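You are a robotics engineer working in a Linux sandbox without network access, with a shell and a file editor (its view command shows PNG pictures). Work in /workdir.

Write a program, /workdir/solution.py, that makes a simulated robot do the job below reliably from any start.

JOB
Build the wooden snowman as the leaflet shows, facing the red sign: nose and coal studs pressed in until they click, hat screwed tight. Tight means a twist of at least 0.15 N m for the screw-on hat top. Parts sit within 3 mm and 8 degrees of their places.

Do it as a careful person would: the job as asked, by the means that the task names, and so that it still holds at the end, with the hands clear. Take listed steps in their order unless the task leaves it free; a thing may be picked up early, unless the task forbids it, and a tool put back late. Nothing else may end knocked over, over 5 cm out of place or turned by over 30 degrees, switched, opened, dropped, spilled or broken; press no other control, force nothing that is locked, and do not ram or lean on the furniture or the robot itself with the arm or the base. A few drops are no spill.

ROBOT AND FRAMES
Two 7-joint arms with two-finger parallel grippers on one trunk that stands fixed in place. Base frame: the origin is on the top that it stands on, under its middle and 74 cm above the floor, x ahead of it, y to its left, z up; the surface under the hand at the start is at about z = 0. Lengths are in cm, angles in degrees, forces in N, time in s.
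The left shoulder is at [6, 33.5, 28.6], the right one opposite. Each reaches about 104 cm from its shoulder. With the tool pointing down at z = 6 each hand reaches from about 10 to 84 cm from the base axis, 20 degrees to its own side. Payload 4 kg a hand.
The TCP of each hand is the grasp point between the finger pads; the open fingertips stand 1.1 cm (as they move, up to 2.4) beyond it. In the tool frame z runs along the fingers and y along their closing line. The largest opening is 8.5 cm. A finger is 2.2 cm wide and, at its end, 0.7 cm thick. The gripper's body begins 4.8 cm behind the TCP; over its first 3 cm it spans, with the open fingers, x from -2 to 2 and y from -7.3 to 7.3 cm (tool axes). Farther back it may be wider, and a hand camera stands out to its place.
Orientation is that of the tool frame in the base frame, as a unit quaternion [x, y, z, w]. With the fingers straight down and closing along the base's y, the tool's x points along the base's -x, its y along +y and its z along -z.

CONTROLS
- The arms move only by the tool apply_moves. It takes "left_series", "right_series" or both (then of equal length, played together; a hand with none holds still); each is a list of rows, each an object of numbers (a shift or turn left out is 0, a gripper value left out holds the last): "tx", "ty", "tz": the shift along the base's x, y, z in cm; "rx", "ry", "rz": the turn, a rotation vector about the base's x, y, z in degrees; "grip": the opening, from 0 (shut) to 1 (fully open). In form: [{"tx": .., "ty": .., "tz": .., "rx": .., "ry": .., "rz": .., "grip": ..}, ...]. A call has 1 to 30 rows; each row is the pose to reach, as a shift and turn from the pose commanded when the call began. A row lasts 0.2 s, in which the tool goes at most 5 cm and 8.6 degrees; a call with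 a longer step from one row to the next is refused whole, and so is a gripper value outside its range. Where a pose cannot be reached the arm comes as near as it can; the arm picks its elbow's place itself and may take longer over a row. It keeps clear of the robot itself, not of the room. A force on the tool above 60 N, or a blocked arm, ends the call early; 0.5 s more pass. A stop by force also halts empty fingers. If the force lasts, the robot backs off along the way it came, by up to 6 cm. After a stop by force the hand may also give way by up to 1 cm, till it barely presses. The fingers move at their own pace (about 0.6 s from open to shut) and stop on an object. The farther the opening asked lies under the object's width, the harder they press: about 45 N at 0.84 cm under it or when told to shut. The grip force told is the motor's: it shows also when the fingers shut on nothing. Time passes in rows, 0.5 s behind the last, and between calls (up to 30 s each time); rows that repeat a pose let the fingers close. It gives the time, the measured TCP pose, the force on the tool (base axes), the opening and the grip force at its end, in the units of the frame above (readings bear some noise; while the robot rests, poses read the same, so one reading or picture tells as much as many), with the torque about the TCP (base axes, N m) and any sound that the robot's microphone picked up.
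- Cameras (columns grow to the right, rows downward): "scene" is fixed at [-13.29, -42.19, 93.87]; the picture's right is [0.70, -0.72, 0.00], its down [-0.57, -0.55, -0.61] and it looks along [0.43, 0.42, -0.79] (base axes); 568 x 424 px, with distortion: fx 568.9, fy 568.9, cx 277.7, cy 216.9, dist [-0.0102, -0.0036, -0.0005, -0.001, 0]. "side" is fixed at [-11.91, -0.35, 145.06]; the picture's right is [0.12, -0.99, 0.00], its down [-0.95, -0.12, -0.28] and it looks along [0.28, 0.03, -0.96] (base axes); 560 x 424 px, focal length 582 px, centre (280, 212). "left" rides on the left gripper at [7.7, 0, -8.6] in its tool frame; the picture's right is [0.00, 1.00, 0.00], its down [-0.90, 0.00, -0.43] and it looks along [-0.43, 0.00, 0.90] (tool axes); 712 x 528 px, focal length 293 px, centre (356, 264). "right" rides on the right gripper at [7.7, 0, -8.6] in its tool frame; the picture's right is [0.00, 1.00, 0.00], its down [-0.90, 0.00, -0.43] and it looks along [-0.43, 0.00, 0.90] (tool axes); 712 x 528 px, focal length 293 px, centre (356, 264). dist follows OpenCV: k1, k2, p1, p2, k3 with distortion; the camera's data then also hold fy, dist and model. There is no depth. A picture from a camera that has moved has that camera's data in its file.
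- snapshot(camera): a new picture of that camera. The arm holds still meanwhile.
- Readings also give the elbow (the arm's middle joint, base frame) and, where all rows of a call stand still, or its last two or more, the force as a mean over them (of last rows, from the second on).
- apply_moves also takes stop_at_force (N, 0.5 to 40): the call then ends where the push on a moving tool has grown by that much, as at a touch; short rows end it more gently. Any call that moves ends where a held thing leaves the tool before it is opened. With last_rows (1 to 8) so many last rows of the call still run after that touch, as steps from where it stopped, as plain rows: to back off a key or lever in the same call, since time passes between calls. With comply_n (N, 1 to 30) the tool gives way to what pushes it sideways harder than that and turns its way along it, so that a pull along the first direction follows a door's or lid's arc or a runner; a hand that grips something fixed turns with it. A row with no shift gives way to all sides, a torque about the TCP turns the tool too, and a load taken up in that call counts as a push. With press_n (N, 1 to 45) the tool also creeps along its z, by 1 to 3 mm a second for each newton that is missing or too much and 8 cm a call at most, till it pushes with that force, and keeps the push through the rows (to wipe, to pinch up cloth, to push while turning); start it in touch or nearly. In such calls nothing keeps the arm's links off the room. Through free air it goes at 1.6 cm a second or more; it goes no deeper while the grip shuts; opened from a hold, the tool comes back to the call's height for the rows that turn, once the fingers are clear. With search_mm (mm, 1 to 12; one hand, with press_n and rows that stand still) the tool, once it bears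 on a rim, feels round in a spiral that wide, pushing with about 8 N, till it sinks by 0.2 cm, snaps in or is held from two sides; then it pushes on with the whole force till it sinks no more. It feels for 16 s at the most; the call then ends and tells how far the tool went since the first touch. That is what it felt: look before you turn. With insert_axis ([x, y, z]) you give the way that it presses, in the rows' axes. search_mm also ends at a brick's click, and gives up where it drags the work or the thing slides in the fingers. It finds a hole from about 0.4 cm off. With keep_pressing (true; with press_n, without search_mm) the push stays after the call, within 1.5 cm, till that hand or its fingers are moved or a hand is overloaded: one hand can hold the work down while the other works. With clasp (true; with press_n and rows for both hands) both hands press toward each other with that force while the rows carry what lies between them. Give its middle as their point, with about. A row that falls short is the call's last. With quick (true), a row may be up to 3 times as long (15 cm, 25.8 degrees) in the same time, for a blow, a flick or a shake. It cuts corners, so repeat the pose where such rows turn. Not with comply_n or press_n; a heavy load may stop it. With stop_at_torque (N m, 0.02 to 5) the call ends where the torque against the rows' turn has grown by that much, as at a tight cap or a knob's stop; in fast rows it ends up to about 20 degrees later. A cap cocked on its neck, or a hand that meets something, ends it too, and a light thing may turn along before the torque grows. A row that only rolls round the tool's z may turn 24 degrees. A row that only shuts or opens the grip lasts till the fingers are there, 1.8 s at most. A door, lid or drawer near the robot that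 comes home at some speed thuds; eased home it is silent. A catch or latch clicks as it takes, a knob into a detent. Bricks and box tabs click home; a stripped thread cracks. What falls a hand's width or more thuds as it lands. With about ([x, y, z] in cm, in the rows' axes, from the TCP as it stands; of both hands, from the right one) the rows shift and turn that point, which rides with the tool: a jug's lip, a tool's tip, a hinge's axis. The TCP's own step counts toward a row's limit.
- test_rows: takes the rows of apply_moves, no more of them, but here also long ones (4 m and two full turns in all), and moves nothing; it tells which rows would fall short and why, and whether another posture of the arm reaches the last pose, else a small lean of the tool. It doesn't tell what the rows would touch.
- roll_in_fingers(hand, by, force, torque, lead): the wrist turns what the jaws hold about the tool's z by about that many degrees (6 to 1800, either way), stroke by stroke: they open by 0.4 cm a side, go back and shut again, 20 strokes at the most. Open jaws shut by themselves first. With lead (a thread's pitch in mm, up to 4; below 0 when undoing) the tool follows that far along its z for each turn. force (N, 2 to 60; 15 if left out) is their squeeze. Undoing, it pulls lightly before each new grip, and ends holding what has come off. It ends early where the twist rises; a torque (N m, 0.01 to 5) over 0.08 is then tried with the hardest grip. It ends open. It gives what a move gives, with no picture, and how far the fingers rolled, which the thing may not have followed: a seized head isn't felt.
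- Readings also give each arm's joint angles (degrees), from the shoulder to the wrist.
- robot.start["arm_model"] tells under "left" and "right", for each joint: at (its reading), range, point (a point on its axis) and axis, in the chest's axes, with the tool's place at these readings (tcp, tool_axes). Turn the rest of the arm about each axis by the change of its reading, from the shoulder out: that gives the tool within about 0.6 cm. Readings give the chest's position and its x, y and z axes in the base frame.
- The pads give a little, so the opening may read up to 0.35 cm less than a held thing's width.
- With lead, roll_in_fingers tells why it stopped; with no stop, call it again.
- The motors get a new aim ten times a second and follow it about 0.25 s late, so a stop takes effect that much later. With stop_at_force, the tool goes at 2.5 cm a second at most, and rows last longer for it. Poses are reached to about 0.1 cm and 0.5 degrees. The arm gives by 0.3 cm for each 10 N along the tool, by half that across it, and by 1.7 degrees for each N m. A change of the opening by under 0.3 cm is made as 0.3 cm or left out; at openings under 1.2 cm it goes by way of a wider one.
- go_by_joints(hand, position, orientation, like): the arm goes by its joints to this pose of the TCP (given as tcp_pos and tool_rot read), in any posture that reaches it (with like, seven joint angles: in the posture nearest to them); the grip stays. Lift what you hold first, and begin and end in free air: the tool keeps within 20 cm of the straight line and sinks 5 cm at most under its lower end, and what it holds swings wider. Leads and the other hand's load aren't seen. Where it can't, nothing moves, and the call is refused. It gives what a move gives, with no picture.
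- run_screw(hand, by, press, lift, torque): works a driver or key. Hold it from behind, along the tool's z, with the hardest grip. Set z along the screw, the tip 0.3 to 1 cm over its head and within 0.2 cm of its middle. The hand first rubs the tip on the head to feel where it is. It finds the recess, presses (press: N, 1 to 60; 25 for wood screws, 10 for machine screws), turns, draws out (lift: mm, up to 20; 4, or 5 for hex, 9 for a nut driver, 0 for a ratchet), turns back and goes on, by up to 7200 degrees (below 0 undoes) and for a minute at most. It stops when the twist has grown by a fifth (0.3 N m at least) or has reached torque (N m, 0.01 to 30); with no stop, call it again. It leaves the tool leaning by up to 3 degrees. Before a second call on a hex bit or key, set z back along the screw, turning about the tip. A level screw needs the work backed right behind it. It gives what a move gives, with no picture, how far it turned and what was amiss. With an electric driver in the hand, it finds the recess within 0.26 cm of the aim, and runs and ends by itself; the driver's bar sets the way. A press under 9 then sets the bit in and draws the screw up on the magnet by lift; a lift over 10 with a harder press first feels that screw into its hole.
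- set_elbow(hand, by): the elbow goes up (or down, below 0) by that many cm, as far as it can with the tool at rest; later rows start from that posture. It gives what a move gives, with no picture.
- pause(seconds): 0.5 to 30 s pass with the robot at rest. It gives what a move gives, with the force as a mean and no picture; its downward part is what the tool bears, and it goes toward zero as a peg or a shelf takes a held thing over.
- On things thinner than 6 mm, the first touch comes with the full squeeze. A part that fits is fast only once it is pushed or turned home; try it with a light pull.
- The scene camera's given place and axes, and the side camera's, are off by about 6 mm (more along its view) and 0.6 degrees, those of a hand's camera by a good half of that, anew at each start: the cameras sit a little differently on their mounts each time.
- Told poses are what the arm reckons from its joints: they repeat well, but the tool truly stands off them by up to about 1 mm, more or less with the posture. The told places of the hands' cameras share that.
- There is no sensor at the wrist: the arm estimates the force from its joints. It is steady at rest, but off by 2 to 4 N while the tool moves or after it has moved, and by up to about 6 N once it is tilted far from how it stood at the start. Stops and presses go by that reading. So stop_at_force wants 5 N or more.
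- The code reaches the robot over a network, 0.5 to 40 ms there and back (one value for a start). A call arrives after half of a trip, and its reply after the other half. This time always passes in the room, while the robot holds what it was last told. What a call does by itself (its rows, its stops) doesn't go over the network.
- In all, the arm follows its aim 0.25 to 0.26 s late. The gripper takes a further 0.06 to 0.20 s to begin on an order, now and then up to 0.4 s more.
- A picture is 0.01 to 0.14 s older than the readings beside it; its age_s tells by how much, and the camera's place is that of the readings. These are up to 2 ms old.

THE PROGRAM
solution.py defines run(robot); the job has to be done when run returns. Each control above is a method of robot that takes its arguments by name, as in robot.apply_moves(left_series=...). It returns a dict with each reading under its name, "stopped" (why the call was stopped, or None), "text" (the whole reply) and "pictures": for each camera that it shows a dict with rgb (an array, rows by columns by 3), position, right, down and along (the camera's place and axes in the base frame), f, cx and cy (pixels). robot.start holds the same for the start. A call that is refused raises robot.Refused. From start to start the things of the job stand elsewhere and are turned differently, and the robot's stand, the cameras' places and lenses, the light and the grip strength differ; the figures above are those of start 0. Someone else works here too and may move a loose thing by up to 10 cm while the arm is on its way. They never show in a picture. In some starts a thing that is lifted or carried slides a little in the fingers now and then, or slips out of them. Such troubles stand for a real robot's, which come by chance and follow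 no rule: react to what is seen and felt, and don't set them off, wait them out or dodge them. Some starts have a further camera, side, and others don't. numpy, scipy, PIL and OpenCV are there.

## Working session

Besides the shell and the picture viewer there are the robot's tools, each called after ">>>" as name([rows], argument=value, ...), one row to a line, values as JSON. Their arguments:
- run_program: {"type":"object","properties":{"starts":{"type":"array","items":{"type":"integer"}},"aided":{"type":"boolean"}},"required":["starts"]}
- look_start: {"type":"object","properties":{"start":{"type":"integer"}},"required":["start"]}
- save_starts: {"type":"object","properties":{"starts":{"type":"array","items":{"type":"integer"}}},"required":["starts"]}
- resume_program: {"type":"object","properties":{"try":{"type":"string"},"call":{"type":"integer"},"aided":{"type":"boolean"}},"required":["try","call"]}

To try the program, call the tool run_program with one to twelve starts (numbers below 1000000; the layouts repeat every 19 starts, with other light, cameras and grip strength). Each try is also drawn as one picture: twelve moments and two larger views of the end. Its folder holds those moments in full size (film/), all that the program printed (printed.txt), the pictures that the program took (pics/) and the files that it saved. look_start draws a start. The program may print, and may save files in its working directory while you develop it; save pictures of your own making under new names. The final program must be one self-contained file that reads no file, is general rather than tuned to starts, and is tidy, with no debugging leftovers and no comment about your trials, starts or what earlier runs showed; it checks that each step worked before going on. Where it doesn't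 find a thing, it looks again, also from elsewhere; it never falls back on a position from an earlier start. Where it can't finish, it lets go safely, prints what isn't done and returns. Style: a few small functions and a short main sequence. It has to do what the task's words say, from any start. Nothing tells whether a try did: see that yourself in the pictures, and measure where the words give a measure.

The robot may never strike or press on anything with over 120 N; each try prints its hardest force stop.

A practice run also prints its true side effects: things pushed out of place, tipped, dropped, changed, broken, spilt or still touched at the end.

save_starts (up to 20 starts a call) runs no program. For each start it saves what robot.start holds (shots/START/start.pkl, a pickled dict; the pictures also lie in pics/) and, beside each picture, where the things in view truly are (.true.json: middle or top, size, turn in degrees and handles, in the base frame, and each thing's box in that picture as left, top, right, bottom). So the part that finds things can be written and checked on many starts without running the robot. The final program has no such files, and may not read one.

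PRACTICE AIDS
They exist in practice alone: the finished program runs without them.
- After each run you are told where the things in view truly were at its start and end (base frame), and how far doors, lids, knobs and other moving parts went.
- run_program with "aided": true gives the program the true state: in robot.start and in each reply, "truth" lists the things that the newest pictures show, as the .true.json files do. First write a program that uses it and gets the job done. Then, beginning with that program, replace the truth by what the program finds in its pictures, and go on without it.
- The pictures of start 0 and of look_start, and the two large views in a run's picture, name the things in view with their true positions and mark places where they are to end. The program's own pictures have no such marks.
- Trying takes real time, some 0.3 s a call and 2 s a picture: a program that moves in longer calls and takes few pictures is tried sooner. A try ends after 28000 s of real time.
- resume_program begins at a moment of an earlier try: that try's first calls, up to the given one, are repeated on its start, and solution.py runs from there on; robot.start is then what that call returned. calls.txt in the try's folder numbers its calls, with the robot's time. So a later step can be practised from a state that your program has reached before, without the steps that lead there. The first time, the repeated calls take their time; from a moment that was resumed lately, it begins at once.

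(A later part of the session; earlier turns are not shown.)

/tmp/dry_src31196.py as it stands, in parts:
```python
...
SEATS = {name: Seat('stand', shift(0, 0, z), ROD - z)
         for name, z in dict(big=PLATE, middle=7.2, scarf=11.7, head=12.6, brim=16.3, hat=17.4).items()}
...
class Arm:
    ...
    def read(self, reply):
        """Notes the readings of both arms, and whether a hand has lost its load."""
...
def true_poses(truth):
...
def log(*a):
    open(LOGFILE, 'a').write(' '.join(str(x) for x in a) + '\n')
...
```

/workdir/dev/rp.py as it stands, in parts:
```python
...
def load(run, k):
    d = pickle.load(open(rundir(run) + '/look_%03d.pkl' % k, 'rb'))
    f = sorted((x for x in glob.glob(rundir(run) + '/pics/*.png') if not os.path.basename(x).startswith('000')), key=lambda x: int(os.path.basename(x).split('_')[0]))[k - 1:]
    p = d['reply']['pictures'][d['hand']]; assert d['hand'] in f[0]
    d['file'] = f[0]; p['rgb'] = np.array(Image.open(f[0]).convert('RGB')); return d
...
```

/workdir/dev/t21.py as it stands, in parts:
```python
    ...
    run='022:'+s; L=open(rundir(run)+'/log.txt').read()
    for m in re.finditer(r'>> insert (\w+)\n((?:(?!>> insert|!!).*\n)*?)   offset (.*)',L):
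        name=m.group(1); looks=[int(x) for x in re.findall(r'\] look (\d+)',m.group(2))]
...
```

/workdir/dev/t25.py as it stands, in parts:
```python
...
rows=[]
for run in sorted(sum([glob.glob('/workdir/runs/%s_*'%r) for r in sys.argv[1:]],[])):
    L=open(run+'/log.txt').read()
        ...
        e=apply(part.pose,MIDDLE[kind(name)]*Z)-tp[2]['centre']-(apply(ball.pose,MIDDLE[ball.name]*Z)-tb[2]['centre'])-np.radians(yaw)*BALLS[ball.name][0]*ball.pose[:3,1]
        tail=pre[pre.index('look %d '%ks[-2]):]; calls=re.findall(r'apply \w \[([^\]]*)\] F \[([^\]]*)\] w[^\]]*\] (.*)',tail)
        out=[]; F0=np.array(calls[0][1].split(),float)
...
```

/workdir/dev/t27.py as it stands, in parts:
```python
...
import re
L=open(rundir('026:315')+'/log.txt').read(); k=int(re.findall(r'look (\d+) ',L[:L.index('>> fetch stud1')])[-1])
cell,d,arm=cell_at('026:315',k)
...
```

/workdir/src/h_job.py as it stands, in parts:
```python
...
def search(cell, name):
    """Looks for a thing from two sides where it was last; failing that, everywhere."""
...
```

```bash
cd /workdir/runs; python - <<'EOF'
import glob,re
for f in sorted(glob.glob('027_*/log.txt')):
    L=open(f).read().split('\n')
    for i,l in enumerate(L):
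        if l.startswith('!!') and 'did not go in' in l and re.search('stud|nose',l):
            j=max(k for k in range(i) if L[k].startswith('>> hold_stand'))
            print('=====',f[:12])
            for x in [x for x in L[j-7:i+9] if 'go_by' not in x and 'see leaflet' not in x]: print(re.sub(r'\[[-\d ]{20,}\]','',x)[:210])
EOF
```

```text
===== 027_start318
[717] look 105 right head
     see stand * 1 0.95 0.00 189 0.88
     see head * 1 0.81 0.04 36 1.00
     err head[ 0.01 -0.01  0.05]-0 nose*[ 0.12 -0.05 -0.08]-0
[718] look 106 left
     err nose*[ 0.16 -0.04 -0.03]-0
[719] 1380s apply l [27.75 15.4  14.53] F [-1.4 -1.9 -0.2] w 1.25     
>> hold_stand
   way to hold the stand right 0.9 z [-0.11  0.56 -0.82] x [ 0.14 -0.81 -0.57]
[720] 1382s apply r [28.93  8.08 30.13] F [ 0.1 -2.2  0.9] w 0.0     
[723] 1387s apply r [32.06 13.56 22.83] F [-0.3 -1.4  2.4] w 0.0  {'stop_at_force': 8}   
[724] 1388s apply r [32.03 13.52 22.35] F [-4.  -7.  21.3] w 0.0  {'press_n': 25}   
[725] 1389s apply l [28.43 15.57 14.45] F [-1.2 -0.9 -1.6] w 1.25  {'stop_at_force': 8}  stopped in row 2 (left hand): the force on the tool changed by as much as was asked; the c 
[726] 1407s apply l [29.36 15.59 14.56] F [-10.4  -2.7  -0.7] w 1.25  {'press_n': 9, 'search_mm': 3.5} {'the left tool went since the first touch': [0.35, -0.07, 0.08]}  
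   offset [ 0.    0.14 -0.32] 2.6
!! insert the nose did not go in
[727] 1409s apply l [26.06 15.35 14.38] F [ 0.9 -1.9 -2. ] w 1.25  {'stop_at_force': 9}   
[728] 1410s apply r [32.11 13.57 22.55] F [-0.2 -0.6  2.9] w 0.0     
[729] 1411s apply r [32.55 11.29 26.14] F [-0.2 -0.1  1.2] w 0.0     
>> insert nose
   way to the place of the nose left 0.71 z [-0.15 -0.99 -0.01] x [ 0.99 -0.15  0.01]
===== 027_start324
     see big * 1 0.83 0.00 60 1.00
     see head  1 0.82 0.00 67 0.31
     err big[ 0.02 -0.01 -0.  ]-1 stud1*[ 0.03 -0.13 -0.05]-1
[421] look 79 right
     err stud1*[ 0.06 -0.08 -0.  ]-1
[422] 934s apply r [27.26 10.76  5.7 ] F [-0.5  0.9  3.3] w 1.36     
>> hold_stand
   way to hold the stand left 0.86 z [-0.09 -0.57 -0.82] x [ 0.13  0.81 -0.57]
[423] 936s apply l [24.01 28.1   6.42] F [ 1.   0.1 -0.6] w 0.0     
[426] 944s apply l [32.06 14.32 23.05] F [ 0.4 -0.3  0.4] w 0.0  {'stop_at_force': 8}   
[427] 946s apply l [32.11 14.35 22.36] F [ 0.  -3.1 19.1] w 0.0  {'press_n': 25}   
[428] 947s apply r [27.84 10.89  5.67] F [ 0.2 -0.9  1.5] w 1.36  {'stop_at_force': 8}  stopped in row 2 (right hand): the force on the tool changed by as much as was asked; the  
[429] 962s apply r [29.06 11.05  5.5 ] F [-1.3  0.   3.2] w 1.36  {'press_n': 9, 'search_mm': 3.5} {'the right tool went since the first touch': [0.64, -0.04, -0.18]} stopped in row 3 (right hand): it sank and 
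   offset [ 0.18  0.16 -0.43] 3.3
!! insert the stud did not go in
[430] 964s apply r [25.34 10.03  5.73] F [-0.5  0.   2.7] w 1.36  {'stop_at_force': 9}   
[431] 965s apply l [32.05 14.4  22.95] F [ 0.9 -2.4 -0.7] w 0.0     
[432] 966s apply l [32.45 16.57 26.38] F [ 0.8 -0.9 -1.4] w 0.0     
>> insert stud1
   way to the place of the stud right 0.78 z [-0.25  0.66 -0.71] x [-0.94 -0.33  0.02]
===== 027_start326
     see stand * 1 0.96 0.00 179 0.97
     see head * 1 0.85 0.02 34 0.91
     err head[-0.01 -0.07  0.05]0 nose*[ 0.13 -0.04 -0.05]-0
[633] look 103 right
     see head  1 0.68 0.02 17 0.47
     err nose*[ 0.13 -0.06 -0.08]0
[634] 1283s apply r [28.57 10.66 14.74] F [-0.2  0.7 -1.1] w 1.22     
>> hold_stand
   way to hold the stand left 0.91 z [ 0.04 -0.34 -0.94] x [-0.1   0.94 -0.34]
[637] 1288s apply l [31.74 13.86 23.04] F [-1.5  1.5  0.9] w 0.0  {'stop_at_force': 8}   
[638] 1289s apply l [31.8  13.75 22.35] F [-6.9  0.2 20.4] w 0.0  {'press_n': 25}   
[639] 1290s apply r [29.21 10.79 14.73] F [ 0.7  0.1 -0.4] w 1.22  {'stop_at_force': 8}  stopped in row 2 (right hand): the force on the tool changed by as much as was asked; the  
[640] 1306s apply r [30.42 10.56 14.89] F [ 0.3 -0.4 -1.9] w 1.3  {'press_n': 9, 'search_mm': 3.5} {'the right tool went since the first touch': [0.59, -0.46, 0.16]} stopped in row 3 (right hand): it sank and b
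   offset [ 0.06  0.66 -0.36] 2.3
!! insert the nose did not go in
[641] 1309s apply r [26.66  9.82 14.84] F [ 1.7  0.8 -0.4] w 1.3  {'stop_at_force': 9}   
[642] 1310s apply l [31.8  13.79 22.76] F [-0.7  1.1 -0.6] w 0.0     
[643] 1311s apply l [31.59 15.22 26.84] F [-1.5  0.3  0.2] w 0.0     
>> insert nose
   way to the place of the nose right 0.66 z [-0.52  0.82 -0.24] x [-0.85 -0.52  0.07]
===== 027_start326
[660] look 108 left head
     see stand * 1 0.96 0.00 171 0.98
     see head * 1 0.87 0.03 34 1.00
     err head[-0.02 -0.05  0.05]0 nose*[ 0.13  0.03 -0.04]1
[661] look 109 right
     err nose*[ 0.14  0.01 -0.07]1
[662] 1335s apply r [29.24 10.1  15.01] F [-0.1 -0.4 -1.3] w 1.3     
>> hold_stand
   way to hold the stand left 0.96 z [ 0.15 -0.3  -0.94] x [-0.41  0.85 -0.34]
[665] 1340s apply l [32.31 13.51 23.17] F [-1.2  2.2  0. ] w 0.0  {'stop_at_force': 8}   
[666] 1341s apply l [32.35 13.49 22.33] F [-7.8  3.  21.6] w 0.0  {'press_n': 25}   
[667] 1342s apply r [29.89 10.37 15.04] F [ 0.  -0.8 -2.4] w 1.3  {'stop_at_force': 8}  stopped in row 2 (right hand): the force on the tool changed by as much as was asked; the  
[668] 1360s apply r [30.89 10.3  15.15] F [-5.3 -4.2 -3.4] w 1.3  {'press_n': 9, 'search_mm': 3.5} {'the right tool went since the first touch': [0.37, -0.33, 0.16]}  
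   offset [ 0.02  0.52 -0.23] 1.4
!! insert the nose did not go in
[669] 1361s apply r [29.79 10.38 15.38] F [-8.3 -2.1 -0.1] w 1.3  {'stop_at_force': 9}  stopped in row 1 (right hand): the force on the tool changed by as much as was asked; the  
[670] 1363s apply r [27.43 10.02 14.98] F [ 0.4  0.1 -1.5] w 1.3  {'stop_at_force': 9}   
[671] 1364s apply l [32.33 13.48 22.63] F [-1.1  0.6 -0.9] w 0.0     
[672] 1366s apply l [31.72 14.79 26.92] F [0.5 0.  0.7] w 0.0     
>> insert nose
   way to the place of the nose right 0.73 z [-0.56  0.79 -0.24] x [-0.83 -0.56  0.07]
===== 027_start327
[538] look 87 left middle
     see stand * 1 0.97 0.00 164 0.92
     see middle * 1 0.96 0.00 28 0.96
     err middle[-0.05 -0.07  0.05]1 stud2*[ 0.01  0.19 -0.06]1
[539] look 88 right
     err stud2*[ 0.04  0.16 -0.02]1
[540] 1106s apply r [23.65 10.55  9.97] F [-1.5  1.7  2.6] w 1.36     
>> hold_stand
   way to hold the stand left 0.94 z [ 0.03 -0.34 -0.94] x [ 0.09 -0.94  0.34]
[541] 1108s apply l [23.9  14.19 26.06] F [-1.   1.6  0.8] w 0.0     
[544] 1123s apply l [27.71 14.06 22.91] F [-1.1 -0.1  1.7] w 0.0  {'stop_at_force': 8}   
[545] 1124s apply l [27.68 14.04 22.36] F [-5.8  1.2 24.1] w 0.0  {'press_n': 25}   
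[546] 1125s apply r [24.26 11.01  9.93] F [-0.8  1.1  2.5] w 1.36  {'stop_at_force': 8}  stopped in row 2 (right hand): the force on the tool changed by as much as was asked; the  
[547] 1142s apply r [25.58 10.76 10.04] F [-1.5  0.3  1.4] w 1.36  {'press_n': 9, 'search_mm': 3.5} {'the right tool went since the first touch': [0.72, -0.45, 0.14]} stopped in row 3 (right hand): it sank and 
   offset [ 0.06  0.44 -0.52] 2.5
!! insert the stud did not go in
[548] 1144s apply r [21.98 10.04 10.  ] F [1.4 2.8 1.7] w 1.36  {'stop_at_force': 9}   
[549] 1145s apply l [27.68 14.05 22.85] F [-1.1  1.7 -0.4] w 0.0     
[550] 1146s apply l [27.61 15.39 26.71] F [-0.1  1.   1.1] w 0.0     
>> insert stud2
   way to the place of the stud right 0.87 z [-0.27  0.93 -0.26] x [-0.96 -0.29 -0.02]
===== 027_start329
     see stand * 1 0.96 0.00 134 0.87
     see big * 1 0.84 0.00 61 0.97
     see head  1 0.81 0.00 67 0.43
     err big[ 0.07 -0.    0.  ]1 stud1*[ 0.06 -0.08 -0.04]-1
[559] look 85 right
     err stud1*[ 0.09 -0.04 -0.06]-1
[560] 1194s apply r [26.41 15.67  5.61] F [-0.4 -1.4  0.9] w 1.36     
>> hold_stand
   way to hold the stand left 0.87 z [-0.35 -0.46 -0.82] x [ 0.5   0.65 -0.57]
[561] 1196s apply l [23.15 33.11  6.45] F [-0.2 -0.3  3.1] w 0.0     
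[564] 1206s apply l [31.05 19.54 23.03] F [ 1.4 -0.2  1.2] w 0.0  {'stop_at_force': 8}   
[565] 1207s apply l [31.07 19.57 22.37] F [-1.2  0.8 19. ] w 0.0  {'press_n': 25}   
[566] 1208s apply r [26.95 15.87  5.62] F [-0.4 -1.4 -2.4] w 1.36  {'stop_at_force': 8}  stopped in row 2 (right hand): the force on the tool changed by as much as was asked; the  
[567] 1226s apply r [27.96 16.39  5.37] F [-8.  -2.8 -0.9] w 1.36  {'press_n': 9, 'search_mm': 3.5} {'the right tool went since the first touch': [0.42, 0.24, -0.26]}  
   offset [ 0.23 -0.19 -0.34] 2.1
!! insert the stud did not go in
[568] 1228s apply r [25.2  14.75  5.84] F [ 1.5  0.  -0.5] w 1.36  {'stop_at_force': 9}   
[569] 1229s apply l [31.   19.54 23.12] F [1.3 0.6 1. ] w 0.0     
[570] 1230s apply l [32.51 21.35 26.33] F [ 0.3 -0.4  1. ] w 0.0     
>> insert stud1
   way to the place of the stud right 0.76 z [-0.36  0.71 -0.61] x [-0.9  -0.43  0.03]
```

```bash
cd /workdir/dev; export OMP_NUM_THREADS=1; cat > t29.py <<'EOF'
from rp import *
import re
rows=[]
for run in sorted(sum([glob.glob('/workdir/runs/%s_*'%r) for r in sys.argv[1:]],[])):
    L=open(run+'/log.txt').read()
    for m in re.finditer(r'>> insert (stud\d|nose|twig\d)\n((?:(?!>> (?!hold_stand)).*\n)*)',L):
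        name,body=m[1],m[2]
        if 'offset' not in body: continue
        pre=body[:body.index('   offset')]; k=[int(k) for k in re.findall(r'look (\d+) ',pre)][-1]
        dl=pickle.load(open(run+'/look_%03d.pkl'%k,'rb')); dn=pickle.load(open(run+'/look_%03d.pkl'%(k+1),'rb'))
        T0,T1=true_poses(dl['reply']['truth']),true_poses(dn['reply']['truth'])
        g=lambda T,n:[t[2] for t in T if t[0]==n]
        b=SEATS[name].base
        try: mv=np.array(g(T1,b)[0]['centre'])-g(T0,b)[0]['centre'],g(T1,b)[0]['yaw']-g(T0,b)[0]['yaw']
        except Exception: mv=None
        h=re.findall(r"apply \w \[([^\]]*)\] F \[([^\]]*)\].*press_n': 25",pre)[-1]; z=re.findall(r'hold the stand \w+ \S+ z \[([^\]]*)\]',pre)[-1]
        tail=pre[pre.index("press_n': 25"):]; calls=re.findall(r'apply \w \[([^\]]*)\] F \[([^\]]*)\] w[^\]]*\] (.*)',tail)
        code=''.join('S' if 'search' in r else 'P' if 'press' in r else '!' if 'stopped' in r else '.' for p,F,r in calls)
        err=re.findall(r'err .*'+name+r'\*(\[[^\]]*\]\S*)',pre)[-1]
        nxt=re.findall(r'err .*'+name+r'\*(\[[^\]]*\]\S*)',L[m.end():])[:1] if '!!' in body else ''
        print(run[-3:],name[:5].ljust(5),code.ljust(4),re.search(r'offset (.*)',body)[1].ljust(24),'F',np.array(h[1].split(),float).round(),'z',np.array(z.split(),float).round(1),'moved',mv and (mv[0],mv[1]),'err',err,nxt)
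EOF
python t29.py 027 | sed 's/array//g'
```

```text
312 stud1 !S   [0.04 0.11 0.06] 1.5     F [-4. -1. 24.] z [-0.1 -0.6 -0.8] moved (([0., 0., 0.]), 0.0) err [ 0.14 -0.07 -0.02]-1 
312 stud2 .P   [ 0.01 -0.08  0.08] 0.3  F [-2. -1. 25.] z [-0.1 -0.8 -0.6] moved (([0., 0., 0.]), 0.0) err [-0.03  0.04  0.04]0 
312 nose  !S   [ 0.07 -0.   -0.21] 3.5  F [-6. -3. 24.] z [ 0.2 -0.3 -0.9] moved (([0.2, 0. , 0. ]), 0.0) err [ 0.19  0.01 -0.09]1 ['[ 0.1   0.1  -0.01]-2']
312 nose  !S   [ 0.08  0.   -0.24] 1.2  F [-0. -7. 18.] z [-0.4  0.4 -0.8] moved (([0.2, 0.2, 0. ]), 0.0) err [ 0.13  0.09 -0.11]0 
312 twig1 .    [ 0.02  0.02 -0.  ] 0.3  F [-5.  3. 24.] z [-0.3  0.1 -0.9] moved (([0., 0., 0.]), 0.0) err [0.03 0.02 0.  ]1 
312 twig2 .    [ 0.02 -0.02  0.01] 0.2  F [-1. -7. 16.] z [-0.3  0.5 -0.8] moved (([0.1, 0. , 0. ]), 0.0) err [ 0.02  0.05 -0.03]-0 
313 stud1 .P   [ 0.06 -0.06  0.11] 0.9  F [-3.  3. 20.] z [ 0.1 -0.6 -0.8] moved (([0.1, 0. , 0. ]), 0.0) err [ 0.09 -0.09  0.02]1 
313 stud2 .P   [ 0.01 -0.1   0.01] 0.9  F [-5.  2. 22.] z [-0.1 -0.6 -0.8] moved (([0.1, 0. , 0. ]), 0.0) err [ 0.08  0.08 -0.05]0 
313 nose  .P   [ 0.02 -0.03 -0.15] 0.9  F [-6.  5. 22.] z [ 0.3 -0.2 -0.9] moved (([0.1, 0. , 0. ]), -1.0) err [ 0.21  0.05 -0.07]1 
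313 twig1 .    [-0.01 -0.03 -0.04] 0.1  F [-3.  1. 25.] z [-0.6 -0.  -0.8] moved (([0., 0., 0.]), 0.0) err [-0.03  0.05 -0.04]-0 
313 twig2 .    [-0.01 -0.    0.02] 0.3  F [-1. -3. 20.] z [-0.4  0.4 -0.8] moved (([0., 0., 0.]), 0.0) err [ 0.05 -0.03 -0.02]-1 
314 stud1 .P   [ 0.01 -0.02  0.09] 0.1  F [-6. -1. 26.] z [ 0.  -0.3 -0.9] moved (([0., 0., 0.]), 0.0) err [ 0.04  0.04 -0.06]-3 
314 stud2 .P   [0.07 0.02 0.15] 0.6     F [-2.  2. 24.] z [-0.2 -0.5 -0.8] moved (([0., 0., 0.]), 0.0) err [ 0.05 -0.12 -0.  ]1 
314 nose  .P   [ 0.07  0.08 -0.09] 0.1  F [-3.  1. 25.] z [-0.4 -0.4 -0.8] moved (([0., 0., 0.]), 0.0) err [ 0.25  0.11 -0.16]1 
314 twig1 .    [-0.01 -0.02  0.01] 0.3  F [-4.  3. 21.] z [ 0. -0. -1.] moved (([0., 0., 0.]), 0.0) err [-0.06  0.05 -0.01]-0 
314 twig2 .    [0.06 0.05 0.07] 0.2     F [-8. -4. 22.] z [-0.2  0.5 -0.8] moved (([0., 0., 0.]), 0.0) err [ 0.11  0.   -0.05]-1 
315 stud1 .P   [-0.   -0.01  0.15] 0.6  F [-5.  2. 26.] z [ 0.1 -0.3 -0.9] moved (([0., 0., 0.]), 0.0) err [-0.01  0.03 -0.02]0 
315 stud2 .P   [ 0.04 -0.04  0.14] 0.2  F [-7.  3. 26.] z [ 0.1 -0.3 -0.9] moved (([0., 0., 0.]), 0.0) err [ 0.11  0.26 -0.08]4 
315 nose  .P   [ 0.05 -0.05  0.33] 0.2  F [-4.  4. 22.] z [ 0.  0. -1.] moved (([0., 0., 0.]), 0.0) err [ 0.08 -0.   -0.05]-1 
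315 twig1 .    [ 0.   -0.03 -0.01] 0.1  F [-5.  1. 24.] z [ 0.  0. -1.] moved (([0., 0., 0.]), 0.0) err [-0.03  0.14 -0.08]1 
315 twig2 .    [-0.01  0.01  0.04] 0.1  F [-2. -5. 21.] z [-0.3  0.7 -0.6] moved (([0., 0., 0.]), 0.0) err [ 0.09 -0.02 -0.03]-1 
318 stud1 .P   [0.04 0.06 0.04] 0.5     F [-1.  3. 22.] z [-0.4 -0.6 -0.6] moved (([0., 0., 0.]), 0.0) err [ 0.14 -0.07 -0.02]-1 
318 stud2 .P   [0.03 0.02 0.08] 0.7     F [-9.  2. 23.] z [ 0.2 -0.3 -0.9] moved (([0., 0., 0.]), 0.0) err [ 0.05 -0.06 -0.05]0 
318 nose  !S   [ 0.    0.14 -0.32] 2.6  F [-4. -7. 21.] z [-0.1  0.6 -0.8] moved (([0.3, 0.1, 0. ]), 1.0) err [ 0.16 -0.04 -0.03]-0 ['[ 0.18  0.06 -0.03]-1']
318 nose  .P   [-0.02  0.    0.04] 0.5  F [-4. -6. 20.] z [-0.4  0.4 -0.8] moved (([0., 0., 0.]), 0.0) err [0.09 0.02 0.01]-1 
324 stud1 !S   [ 0.18  0.16 -0.43] 3.3  F [ 0. -3. 19.] z [-0.1 -0.6 -0.8] moved (([0.3, 0. , 0. ]), 2.0) err [ 0.06 -0.08 -0.  ]-1 ['[0.06 0.01 0.06]2']
324 stud1 !S   [-0.02  0.11  0.11] 1.1  F [ 0.  1. 19.] z [-0.5 -0.6 -0.6] moved (([0., 0., 0.]), 0.0) err [ 0.01 -0.09 -0.02]-1 
324 stud2 .P   [ 0.04 -0.02  0.1 ] 0.6  F [-3. -0. 25.] z [ 0.1 -0.6 -0.8] moved (([0., 0., 0.]), 0.0) err [-0.01 -0.04 -0.02]-0 
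324 nose  .P   [ 0.04 -0.01  0.1 ] 0.4  F [-4. -1. 26.] z [ 0.1 -0.6 -0.8] moved (([0. , 0.1, 0. ]), 0.0) err [ 0.08  0.06 -0.04]0 
324 twig1 .    [ 0.08  0.02 -0.01] 0.4  F [ 0.  0. 22.] z [-0.5 -0.2 -0.8] moved (([0., 0., 0.]), 0.0) err [-0.01  0.11 -0.07]0 
324 twig2 .    [ 0.02 -0.02  0.03] 0.2  F [-4. -4. 20.] z [-0.2  0.5 -0.8] moved (([0., 0., 0.]), 0.0) err [ 0.02 -0.02 -0.06]0 
325 stud1 .P   [ 0.04 -0.01  0.11] 0.7  F [-6.  2. 24.] z [ 0.  -0.6 -0.8] moved (([0., 0., 0.]), 0.0) err [-0.01 -0.1  -0.04]0 
325 stud2 .P   [ 0.01 -0.04  0.12] 0.5  F [-5.  0. 22.] z [-0.2 -0.5 -0.8] moved (([0.1, 0. , 0. ]), 0.0) err [-0.1  -0.02 -0.01]1 
325 nose  .P   [ 0.04 -0.04  0.1 ] 0.3  F [-7.  2. 22.] z [ 0.1 -0.3 -0.9] moved (([ 0.1, -0.1,  0. ]), 0.0) err [-0.02 -0.03 -0.08]0 
325 twig1 .    [0.01 0.01 0.04] 0.2     F [-3.  4. 22.] z [-0.  0. -1.] moved (([0., 0., 0.]), 0.0) err [ 0.01 -0.05  0.01]-0 
325 twig2 .    [0.05 0.06 0.06] 0.2     F [-3. -4. 21.] z [-0.3  0.5 -0.8] moved (([0., 0., 0.]), 0.0) err [-0.05 -0.03  0.03]-1 
326 stud1 .P   [0.05 0.02 0.09] 1.0     F [-4.  2. 22.] z [-0.2 -0.5 -0.8] moved (([0.1, 0. , 0. ]), 0.0) err [ 0.04 -0.05 -0.04]-1 
326 stud2 .P   [0.05 0.01 0.09] 0.9     F [-5.  4. 23.] z [ 0.  0. -1.] moved (([0., 0., 0.]), 0.0) err [0.03 0.04 0.  ]1 
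326 nose  !S   [ 0.06  0.66 -0.36] 2.3  F [-7.  0. 20.] z [ 0.  -0.3 -0.9] moved (([ 0.5, -0.3,  0. ]), 5.0) err [ 0.13 -0.06 -0.08]0 ['[ 0.17  0.04 -0.08]1']
326 nose  !S   [ 0.02  0.52 -0.23] 1.4  F [-8.  3. 22.] z [ 0.2 -0.3 -0.9] moved (([ 0.3, -0.3,  0. ]), 3.0) err [ 0.14  0.01 -0.07]1 ['[ 0.27 -0.09 -0.03]1']
326 nose  !S   [0.01 0.08 0.09] 2.4     F [-6.  3. 22.] z [ 0.2 -0.3 -0.9] moved (([0., 0., 0.]), 0.0) err [ 0.21 -0.13 -0.04]0 
326 twig1 .    [-0.02 -0.02  0.03] 0.2  F [-4.  2. 21.] z [-0.6 -0.1 -0.8] moved (([0., 0., 0.]), 0.0) err [ 0.12  0.05 -0.08]-0 
326 twig2 .    [-0.04  0.03  0.02] 0.2  F [-1. -4. 16.] z [-0.4  0.4 -0.8] moved (([0., 0., 0.]), 0.0) err [ 0.11 -0.04 -0.12]-0 
327 stud1 .P   [-0.02 -0.01  0.1 ] 0.7  F [-2.  1. 19.] z [-0.5 -0.3 -0.8] moved (([0., 0., 0.]), 0.0) err [-0.08  0.01  0.05]-1 
327 stud2 !S   [ 0.06  0.44 -0.52] 2.5  F [-6.  1. 24.] z [ 0.  -0.3 -0.9] moved (([ 0.6, -0.3,  0. ]), 5.0) err [ 0.04  0.16 -0.02]1 ['[ 0.16 -0.1   0.05]0']
327 stud2 !S   [-0.03  0.02  0.1 ] 1.4  F [-8.  2. 23.] z [ 0.1 -0.3 -0.9] moved (([0. , 0.1, 0. ]), -1.0) err [-0.06 -0.14  0.04]-1 
327 nose  !S   [ 0.07  0.03 -0.01] 1.5  F [-5.  2. 26.] z [-0.1 -0.6 -0.8] moved (([0., 0., 0.]), 0.0) err [ 0.18  0.02 -0.07]1 
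327 twig1 .    [ 0.02 -0.02  0.05] 0.2  F [-6.  1. 24.] z [-0.1 -0.3 -0.9] moved (([0., 0., 0.]), 0.0) err [-0.05 -0.11  0.02]-0 
327 twig2 .    [0.07 0.02 0.04] 0.2     F [-1. -4. 18.] z [-0.2  0.5 -0.8] moved (([0., 0., 0.]), 0.0) err [-0.01 -0.08 -0.06]-0 
328 stud1 .P   [ 0.07 -0.03  0.07] 0.6  F [-5.  2. 23.] z [-0.1 -0.3 -0.9] moved (([0.1, 0. , 0. ]), 0.0) err [ 0.05 -0.08 -0.08]2 
328 stud2 .P   [ 0.04 -0.    0.06] 0.3  F [-4.  5. 22.] z [ 0.1 -0.3 -0.9] moved (([0., 0., 0.]), 0.0) err [ 0.07  0.07 -0.07]-0 
328 nose  .P   [ 0.01 -0.02  0.05] 0.9  F [-3.  4. 23.] z [-0.1 -0.3 -0.9] moved (([0.1, 0. , 0. ]), 0.0) err [ 0.11  0.07 -0.04]0 
328 twig1 .    [ 0.06 -0.02  0.04] 0.4  F [-6.  5. 23.] z [-0.  0. -1.] moved (([0., 0., 0.]), 0.0) err [ 0.07 -0.01  0.01]0 
328 twig2 .    [ 0.04 -0.03  0.09] 0.1  F [-4. -5. 23.] z [ 0.1  0.6 -0.8] moved (([0., 0., 0.]), 0.0) err [ 0.05 -0.   -0.06]-0 
329 stud1 !S   [ 0.23 -0.19 -0.34] 2.1  F [-1.  1. 19.] z [-0.4 -0.5 -0.8] moved (([0.1, 0. , 0. ]), 0.0) err [ 0.09 -0.04 -0.06]-1 ['[ 0.09 -0.02  0.  ]-5']
329 stud1 !S   [-0.01 -0.    0.2 ] 1.9  F [-5. -0. 22.] z [-0.2 -0.3 -0.9] moved (([0.1, 0. , 0. ]), 0.0) err [ 0.13 -0.02 -0.  ]-4 
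329 stud2 .P   [ 0.03 -0.03  0.1 ] 0.8  F [-5.  0. 23.] z [ 0.1 -0.6 -0.8] moved (([0., 0., 0.]), 0.0) err [ 0.08  0.03 -0.06]1 
329 nose  .P   [ 0.05 -0.05 -0.04] 0.3  F [-4. -0. 23.] z [ 0.1 -0.6 -0.8] moved (([0., 0., 0.]), 0.0) err [ 0.23  0.12 -0.06]-1 
329 twig1 .    [ 0.   -0.    0.07] 0.3  F [-4.  2. 23.] z [-0.  -0.3 -0.9] moved (([0., 0., 0.]), 0.0) err [ 0.02 -0.06 -0.03]-0 
329 twig2 .    [ 0.04 -0.03  0.03] 0.3  F [-2. -8. 18.] z [-0.1  0.8 -0.6] moved (([0.1, 0. , 0. ]), 0.0) err [ 0.02 -0.   -0.05]-0 
330 stud1 !S   [ 0.1   0.03 -0.13] 2.0  F [ 1. -1. 22.] z [-0.1 -0.8 -0.6] moved (([0.2, 0. , 0. ]), 1.0) err [ 0.07 -0.05  0.02]1 
330 stud2 .P   [ 0.04 -0.05  0.07] 0.7  F [-5. -1. 25.] z [-0.1 -0.6 -0.8] moved (([0., 0., 0.]), 0.0) err [ 0.03 -0.01 -0.06]0 
330 nose  .P   [-0.03  0.02 -0.14] 0.4  F [-5. -2. 22.] z [ 0.2 -0.3 -0.9] moved (([0., 0., 0.]), 0.0) err [ 0.26 -0.01  0.01]0 
330 twig1 .    [-0.04  0.03  0.04] 0.1  F [-5.  1. 25.] z [ 0.3 -0.  -0.9] moved (([0., 0., 0.]), 0.0) err [ 0.06  0.01 -0.05]-0 
330 twig2 .    [0.01 0.02 0.03] 0.2     F [ 3.  4. 25.] z [-0.1 -0.8 -0.5] moved (([0., 0., 0.]), 0.0) err [-0.03  0.1   0.05]-0 
```

```bash
cd /workdir/runs; cat > /workdir/dev/ctx.py <<'EOF'
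import sys,re,glob
run,pat,b,a=sys.argv[1:5]; L=[l for l in open(glob.glob('/workdir/runs/'+run.replace(':','_start'))[0]+'/log.txt').read().split('\n') if 'go_by' not in l and 'see leaflet' not in l and not re.search('plan .*None',l)]
last=-1
for i,l in enumerate(L):
    if l.startswith('!!') and re.search(pat,l):
        print('-----')
        for k in range(max(i-int(b),last+1),min(i+int(a)+1,len(L))): print(re.sub(r'\[[-\d ]{20,}\]','',L[k])[:200]); last=k
EOF
python ../dev/ctx.py 027:325 broom 22 8
```

```text
-----
     see broom  1 0.07 0.70 68 0.15
     err stand[-0.06 -0.11  0.03]-0 broom*[-0.54  0.72 -5.18]-11
[711] look 111 right
     refit broom 0.42
     see broom  1 0.07 0.00 20 0.45
     err broom*[-0.25  0.35 -5.17]-10
[712] 1369s apply r [33.04  1.12 12.85] F [-0.7 -1.2  1.4] w 1.4     
[713] look 112 left stand
     refit broom 0.11
     see stand * 1 0.98 0.00 152 0.90
     see broom  1 0.11 0.68 64 0.19
     err stand[-0.05 -0.11  0.03]-0 broom*[-0.55  0.73 -5.21]-11
[714] look 113 right
     refit broom 0.28
     err broom*[-0.33  0.48 -5.16]-12
[715] 1371s apply r [33.05  1.11 12.38] F [-2.4 -0.1  1.4] w 1.4     
[716] 1373s apply r [33.08  1.12 10.8 ] F [-0.5  0.2 -0.1] w 1.4  {'stop_at_force': 8}   
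[717] look 114 left
     refit broom 0.30
     see broom  1 0.27 0.53 52 0.27
     err broom*[-0.67  0.79 -5.11]-9
   offset [ 0.22 -0.7   0.1 ] 3.1
!! insert the broom did not go in
[718] 1375s apply r [32.76  1.44 13.29] F [-0.3  1.2  0.6] w 1.4  {'stop_at_force': 9}   
>> insert broom
   way to the place of the broom right 1.03 z [-0.15  0.29 -0.94] x [-0.41  0.85  0.33]
   way to look there left 0.82 z [-0.5  -0.5  -0.71] x [ 0.5   0.5  -0.71]
[729] look 115 left stand
     refit broom 0.21
     see stand * 1 0.98 0.00 158 0.83
     see broom  1 0.04 0.73 69 0.20
-----
     err stand[-0.04 -0.11  0.03]-0 broom*[-0.48  1.11 -5.  ]-12
[733] look 118 right
     refit broom 0.15
     see broom  1 0.02 0.00 23 0.17
     err broom*[-0.52  1.22 -5.05]-13
[734] 1397s apply r [33.12  0.25 12.72] F [ 0.8 -0.6  1.7] w 1.4     
[735] look 119 left stand
     refit broom 0.20
     see stand * 1 0.98 0.00 157 0.84
     see broom  1 0.10 0.71 70 0.23
     err stand[-0.04 -0.11  0.03]-0 broom*[-0.37  0.98 -5.11]-12
[736] look 120 right
     refit broom 0.06
     see broom  1 0.05 0.00 20 0.25
     err broom*[-0.25  0.79 -5.05]-11
[737] 1399s apply r [32.99  0.67 12.15] F [-0.9 -0.4  1.1] w 1.4     
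[738] 1400s apply r [32.97  0.71 10.63] F [-1.3 -0.6  1.7] w 1.4  {'stop_at_force': 8}   
[739] look 121 left
     refit broom 0.24
     see broom  1 0.29 0.51 58 0.22
     err broom*[-0.57  1.01 -4.89]-10
   offset [ 0.16 -0.59  0.22] 2.9
!! insert the broom did not go in
[740] 1403s apply r [32.88  0.77 14.38] F [-0.1  1.4  0.5] w 1.4  {'stop_at_force': 9}   
>> insert broom
   way to the place of the broom right 1.02 z [ 0.08  0.34 -0.94] x [0.32 0.88 0.35]
   way to look there left 0.56 z [-0.48 -0.13 -0.87] x [ 0.84  0.22 -0.5 ]
[756] look 122 left stand
     refit broom 0.29
     see stand * 1 0.97 0.01 152 0.97
     see broom  1 0.05 0.37 79 0.34
-----
[766] look 128 left
     refit broom 0.34
     see broom  1 0.21 0.53 62 0.31
     err broom*[ 0.27  1.04 -5.08]-12
   offset [0.02 0.02 0.03] 1.2
[767] 1437s apply r [31.99  0.42 10.67] F [-1.3 -0.1  1. ] w 2.19     
[768] 1439s apply r [31.94  0.51 14.14] F [-1.5 -0.8  1.2] w 2.19     
[769] look 129 left broom
     refit broom 0.28
     see stand * 1 0.97 0.01 139 0.96
     see broom * 1 0.66 0.10 77 0.86
     err broom[ 0.86  0.46 -0.11]-6
>> fetch broom
   plan broom [32.25  2.    1.19] [32.32  1.91  0.57] ('right', 0.87, 'h', 7.8, 'tilt 20', 'cam', 'high') 0.7s
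>> take broom
   way to the broom right 0.87 z [-0.33  0.54 -0.77] x [-0.57  0.53  0.62]
[779] 1458s apply r [36.33 -5.67 15.88] F [0.6 0.  0.4] w 3.08     
[780] look 130 right broom
     see stand * 1 0.95 0.00 155 0.97
     see broom * 1 0.27 0.00 28 0.46
   locate broom 1.0 0.9 3.6
     err broom[ 0.02  0.03 -0.56]-1
!! take not where it should be: broom
>> fetch broom
   plan broom [32.33  1.92  0.88] [32.33  1.9   0.57] ('right', 0.88, 'h', 7.8, 'tilt 25', 'cam', 'high') 0.5s
>> take broom
   way to the broom right 0.88 z [ 0.05 -0.01 -1.  ] x [-0.11 -0.99  0.  ]
[785] look 131 right broom
     see stand * 1 0.94 0.00 99 0.90
     see broom * 1 0.74 0.00 28 0.96
     err broom[ 0.06  0.06 -0.54]-2
```

```bash
cd /workdir/runs; python ../dev/ctx.py 027:330 middle 14 3;  python ../dev/ctx.py 027:313 'head|scarf' 14 3; python ../dev/ctx.py 027:312 'should be' 16 3
```

```text
-----
[185] look 30 left stand
     see stand * 0 0.95 0.00 83 0.90
     see stud2  1 0.33 0.55 10 1.00
     err stand[-0.06  0.04  0.01]-0 middle*[ 0.05  0.01 -0.01]-0
[186] look 31 right
     err middle*[-0.04 -0.02 -0.12]0
[187] 368s apply r [34.48 13.54 21.82] F [-0.6  0.3 -2.7] w 4.92     
[188] 369s apply r [34.53 13.55 20.1 ] F [-0.4  0.1 -1.1] w 4.92  {'stop_at_force': 8}   
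[189] 374s apply r [34.58 13.58 10.19] F [-0.3  1.1 -2.4] w 4.92  {'stop_at_force': 10}   
[190] look 32 left
     see stand  0 0.94 0.02 79 0.39
     see stud2  1 0.31 0.57 9 1.00
     err stand[-0.56  0.31  0.01]-0 middle*[ 0.5  -0.27  0.1 ]0
   offset [-0.5   0.35  0.16] 0.2
!! insert the middle did not go in
[191] 380s apply r [34.43 13.51 23.71] F [-0.5  0.  -3.1] w 4.92  {'stop_at_force': 9}   
>> insert middle
   way to the place of the middle right 1.0 z [-0.43  0.5  -0.75] x [ 0.5  -0.56 -0.66]
-----
     err middle[ 0.02 -0.01 -0.05]-1
   orient middle 0.60 0.15 [0.38 0.   0.   0.   0.  ]
>> fetch scarf
   plan scarf [44.41 33.41  0.  ] [32.91 12.98 11.86] ('left', 0.75, 'h', 0.45, 'tilt 0', 'cam', 'low') 0.8s
>> take scarf
   way to the scarf left 0.75 z [-0. -0. -1.] x [ 0.87  0.5  -0.  ]
[186] 382s apply l [27.13 11.44 20.93] F [ 0.2 -0.6 -1.7] w 5.13     
[193] look 35 left scarf
     see scarf * 1 0.87 0.01 57 1.00
     err scarf[-0.08 -0.17 -0.05]0
[194] 395s apply l [44.38 33.51  9.47] F [ 1.7 -0.5  0.4] w 5.13     
[195] 399s apply l [44.37 33.59  2.4 ] F [-0.1 -0.7  0.9] w 5.13  {'stop_at_force': 12}   
[196] 400s apply l [44.4  33.48  2.41] F [0.7 0.5 1.5] w 5.13     
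[197] 401s apply l [44.44 33.53  2.44] F [ 1.  -1.2  0.4] w 0.0     
!! take the fingers missed the scarf
[198] 403s apply l [44.49 33.52  2.37] F [ 1.3 -0.5 -0.1] w 5.16     
[199] 405s apply l [44.32 33.5  10.43] F [ 0.3  0.7 -1. ] w 5.16     
>> search scarf
-----
[308] look 55 right stand
     see stand * 1 0.98 0.00 136 0.94
     err head*[ 0.04  0.01 -0.08]-0 stand[-0.06 -0.01  0.01]-0
[309] look 56 left
     err head*[ 0.05 -0.02 -0.09]-1
[310] 579s apply l [32.93 12.92 22.64] F [ 0.4 -0.2  0.2] w 4.12     
[311] 580s apply l [32.95 12.94 22.34] F [0.5 0.6 0.1] w 4.12  {'stop_at_force': 8}  stopped in row 1 (left hand): the force on the tool changed by as much as was asked; the c 
[312] 586s apply l [33.18 12.93 20.64] F [1.1 0.6 0. ] w 4.12  {'press_n': 9, 'search_mm': 3.5} {'the left tool went since the first touch': [0.18, 0.03, -1.6]} stopped in row 3 (left hand): it sank a
[313] 587s apply l [33.15 12.93 20.49] F [ 1.2  0.8 -2.3] w 4.12  {'stop_at_force': 10}  stopped in row 1 (left hand): the force on the tool changed by as much as was asked; the c 
[314] 588s apply l [33.05 12.87 20.43] F [-1.8  0.4 -0.4] w 4.12  {'stop_at_force': 10}  stopped in row 1 (left hand): the force on the tool changed by as much as was asked; the c 
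[315] 589s apply l [33.15 12.87 19.96] F [ 1.   1.6 -1.2] w 4.12  {'stop_at_force': 10}  stopped in row 1 (left hand): the force on the tool changed by as much as was asked; the c 
[316] look 57 right
     err head*[-0.02 -0.02 -0.07]-1
   offset [-0.37  0.13  4.08] 0.8
!! insert the head did not go in
[317] 592s apply l [32.92 13.02 23.85] F [ 1.  -0.7 -0.8] w 4.12  {'stop_at_force': 9}   
>> insert head
   way to the place of the head left 1.01 z [-0.01  0.02 -1.  ] x [ 0.7  -0.71 -0.02]
-----
>> fetch head
>> face head
   way to look there left 0.46 z [ 0.43 -0.75 -0.5 ] x [ 0.25 -0.43  0.87]
[240] look 42 left head
     see head * 1 0.89 0.09 81 1.00
     err head[-0.08 -0.11 -0.05]-45
   orient head 1.08 0.87 [-0.    0.4   0.    0.    0.37]
   plan head [40.07 38.88  0.  ] [32.92 20.93 12.77] ('left', 0.95, 'h', 1.85, 'tilt 0', 'cam', 'low') 0.4s
>> take head
   way to the head left 0.95 z [ 0.  0. -1.] x [-0.96 -0.27 -0.  ]
[241] 473s apply l [25.4  40.66  3.46] F [ 0.1 -2.7 -0.4] w 5.52     
[245] look 43 left head
     refit head 0.00
     see head * 1 0.00 0.99 100 0.00
   locate head 5.5
     err head[-0.05 -0.12 -0.05]-49
!! take not where it should be: head
>> fetch head
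>> face head
   way to look there left 0.43 z [ 0.43 -0.75 -0.5 ] x [ 0.25 -0.43  0.87]
-----
[678] 1402s apply l [33.03 20.66 22.36] F [-5.6 -3.  23.9] w 0.0  {'press_n': 25}   
[679] 1403s apply r [30.48 17.75 14.72] F [ 1.  -1.1  2.3] w 1.24  {'stop_at_force': 8}  stopped in row 2 (right hand): the force on the tool changed by as much as was asked; the  
[680] 1420s apply r [31.36 18.04 14.84] F [-5.9 -4.7 -1.2] w 1.24  {'press_n': 9, 'search_mm': 3.5} {'the right tool went since the first touch': [0.26, 0.03, 0.09]}  
   offset [ 0.07 -0.   -0.21] 3.5
[681] 1422s apply r [31.53 17.97 14.72] F [-6.1 -3.  -1.4] w 1.96     
[682] 1423s apply r [28.3  16.98 15.16] F [ 2.5 -1.9  2.9] w 2.0   {'heard': 'thud'}  
[683] 1424s apply l [32.99 20.73 22.81] F [-0.7 -1.2 -0.6] w 0.0     
[684] 1426s apply l [32.21 21.73 26.86] F [ 0.2 -2.3 -0.6] w 0.0     
[685] look 111 right nose
     refit nose 0.14 head 0.43
     see stand * 1 0.95 0.00 144 0.99
     see nose * 1 0.00 0.02 50 0.16
     see head  1 0.52 0.09 22 0.45
   locate nose 2.7 1.4 -0.3 -1.6
     err nose[ 0.09 -0.1   0.05]1
[686] 1428s apply r [28.24 16.95 15.13] F [ 2.8 -1.7  1.7] w 0.0     
!! insert not where it should be: nose
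>> fetch nose
>> set_aside nose
   plan nose [19.12  2.28  1.11] [31.91 20.38 14.47] ('left', 0.28, 'h', 2.35, 'tilt 104', 'cam', 'high') 0.2s
```

```bash
cd /workdir; export OMP_NUM_THREADS=1; awk '/>> fetch broom/{f=1} f' runs/027_start325/log.txt | grep -v 'see leaflet' | head -42 | sed 's/\[[-0-9 ]\{20,\}\]//' | cut -c1-170; python dev/rp.py 027:325 /tmp/a.png broom 0 1 2 109 110 111 114
```

```text
>> fetch broom
   plan broom [ 40.63 -27.96   0.4 ] [32.25  1.86  0.57] ('right', 0.77, 'h', 7.8, 'tilt 20', 'cam', 'high') 0.9s
>> take broom
   way to the broom right 0.77 z [-0.13 -0.32 -0.94] x [-0.36 -0.87  0.34]
[678] 1311s apply r [33.05  0.19 15.41] F [0.3 0.6 3.1] w 3.08     
[679] 1312s go_by r [33.4  -1.06 15.6 ] F [-0.1  0.6  1.1] w 3.08  dq 1   
[680] 1315s go_by r [32.76  0.24 10.85] F [-0.5 -0.4  2.8] w 3.08  dq 0   
[681] 1318s go_by r [35.34 -3.97 10.42] F [-0.9  0.1  0.6] w 3.08  dq 2   
[682] 1320s go_by r [ 39.15 -11.6   16.46] F [-0.7  0.5 -0.8] w 3.08  dq 2   
[683] 1323s go_by r [ 49.43 -24.18  19.98] F [-1.3  0.   0.8] w 3.08  dq 1   
[684] 1326s go_by r [ 42.39 -23.63  20.92] F [-1.1 -1.   0.4] w 3.08  dq 1   
[685] 1327s go_by r [ 41.81 -24.95  17.15] F [-0.5 -0.1  0.7] w 3.08  dq 2   
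[686] look 107 right broom
     see broom * 1 0.76 0.00 28 0.93
     err broom[-0.07  0.04  0.  ]0
[687] 1328s apply r [ 41.77 -25.25  16.23] F [0.2 0.2 1. ] w 3.08     
[688] 1332s apply r [ 40.89 -27.56   9.72] F [-1.9 -0.3  0.6] w 3.08  {'stop_at_force': 12}   
[689] 1333s apply r [ 40.89 -27.55   9.62] F [-1.9  0.5  0.6] w 3.08     
[690] 1334s apply r [ 40.9  -27.54   9.62] F [-1.8  0.5  0.6] w 1.65     
[691] 1335s apply r [ 40.9  -27.53  13.18] F [-0.9  0.5 -0.4] w 1.65     
>> insert broom
   way to the place of the broom right 0.86 z [-0.23  0.26 -0.94] x [-0.61  0.71  0.35]
[692] 1337s go_by r [ 41.36 -26.25  16.57] F [-1.6  0.7  0.4] w 1.65  dq 2   
[693] 1339s go_by r [ 39.85 -22.52  15.84] F [-0.4  0.5  0.8] w 1.4  dq 0   
[694] 1341s go_by r [ 38.33 -18.85  15.23] F [-0.9  0.2  1.1] w 1.4  dq 0   
[695] 1344s go_by r [ 36.73 -15.23  14.89] F [-0.6 -1.2  0.2] w 1.4  dq 0   
[696] 1346s go_by r [ 35.05 -11.68  14.67] F [-1.6 -0.3  0.7] w 1.4  dq 0   
[697] 1348s go_by r [34.57 -8.57 14.78] F [-1.   0.   1.1] w 1.4  dq 1   
[698] 1351s go_by r [34.13 -5.4  14.95] F [-0.2  0.   0.7] w 1.4  dq 0   
[699] 1353s go_by r [33.65 -2.38 15.32] F [-1.2 -0.7  2.7] w 1.4  dq 0   
[700] 1355s go_by r [33.33  0.74 15.83] F [-0.7  0.3  1.3] w 1.4  dq 1   
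[701] 1356s go_by r [32.58  1.47 13.22] F [-0.5  0.2  0.2] w 1.4  dq 3   
   way to look there left 0.62 z [-0.35 -0.35 -0.87] x [ 0.61  0.61 -0.5 ]
[702] 1359s go_by l [27.13 58.9  31.95] F [-0.7 -0.4 -0.2] w 0.0  dq 1   
[703] 1360s go_by l [40.41 46.42 25.44] F [-0.9 -0.9 -0.1] w 0.0  dq 1   
[704] 1362s go_by l [45.29 28.12 18.67] F [-1.3 -1.7  1.7] w 0.0  dq 0   
[705] 1364s go_by l [40.06  9.66 11.52] F [ 0.1 -1.9  0.2] w 0.0  dq 0   
[706] 1366s apply l [40.04  9.73 11.52] F [ 0.6 -1.4  0.3] w 8.53     
[707] look 108 left stand
     refit broom 0.27
     see stand * 1 0.98 0.00 155 0.76
     see broom  1 0.07 0.71 62 0.16
```

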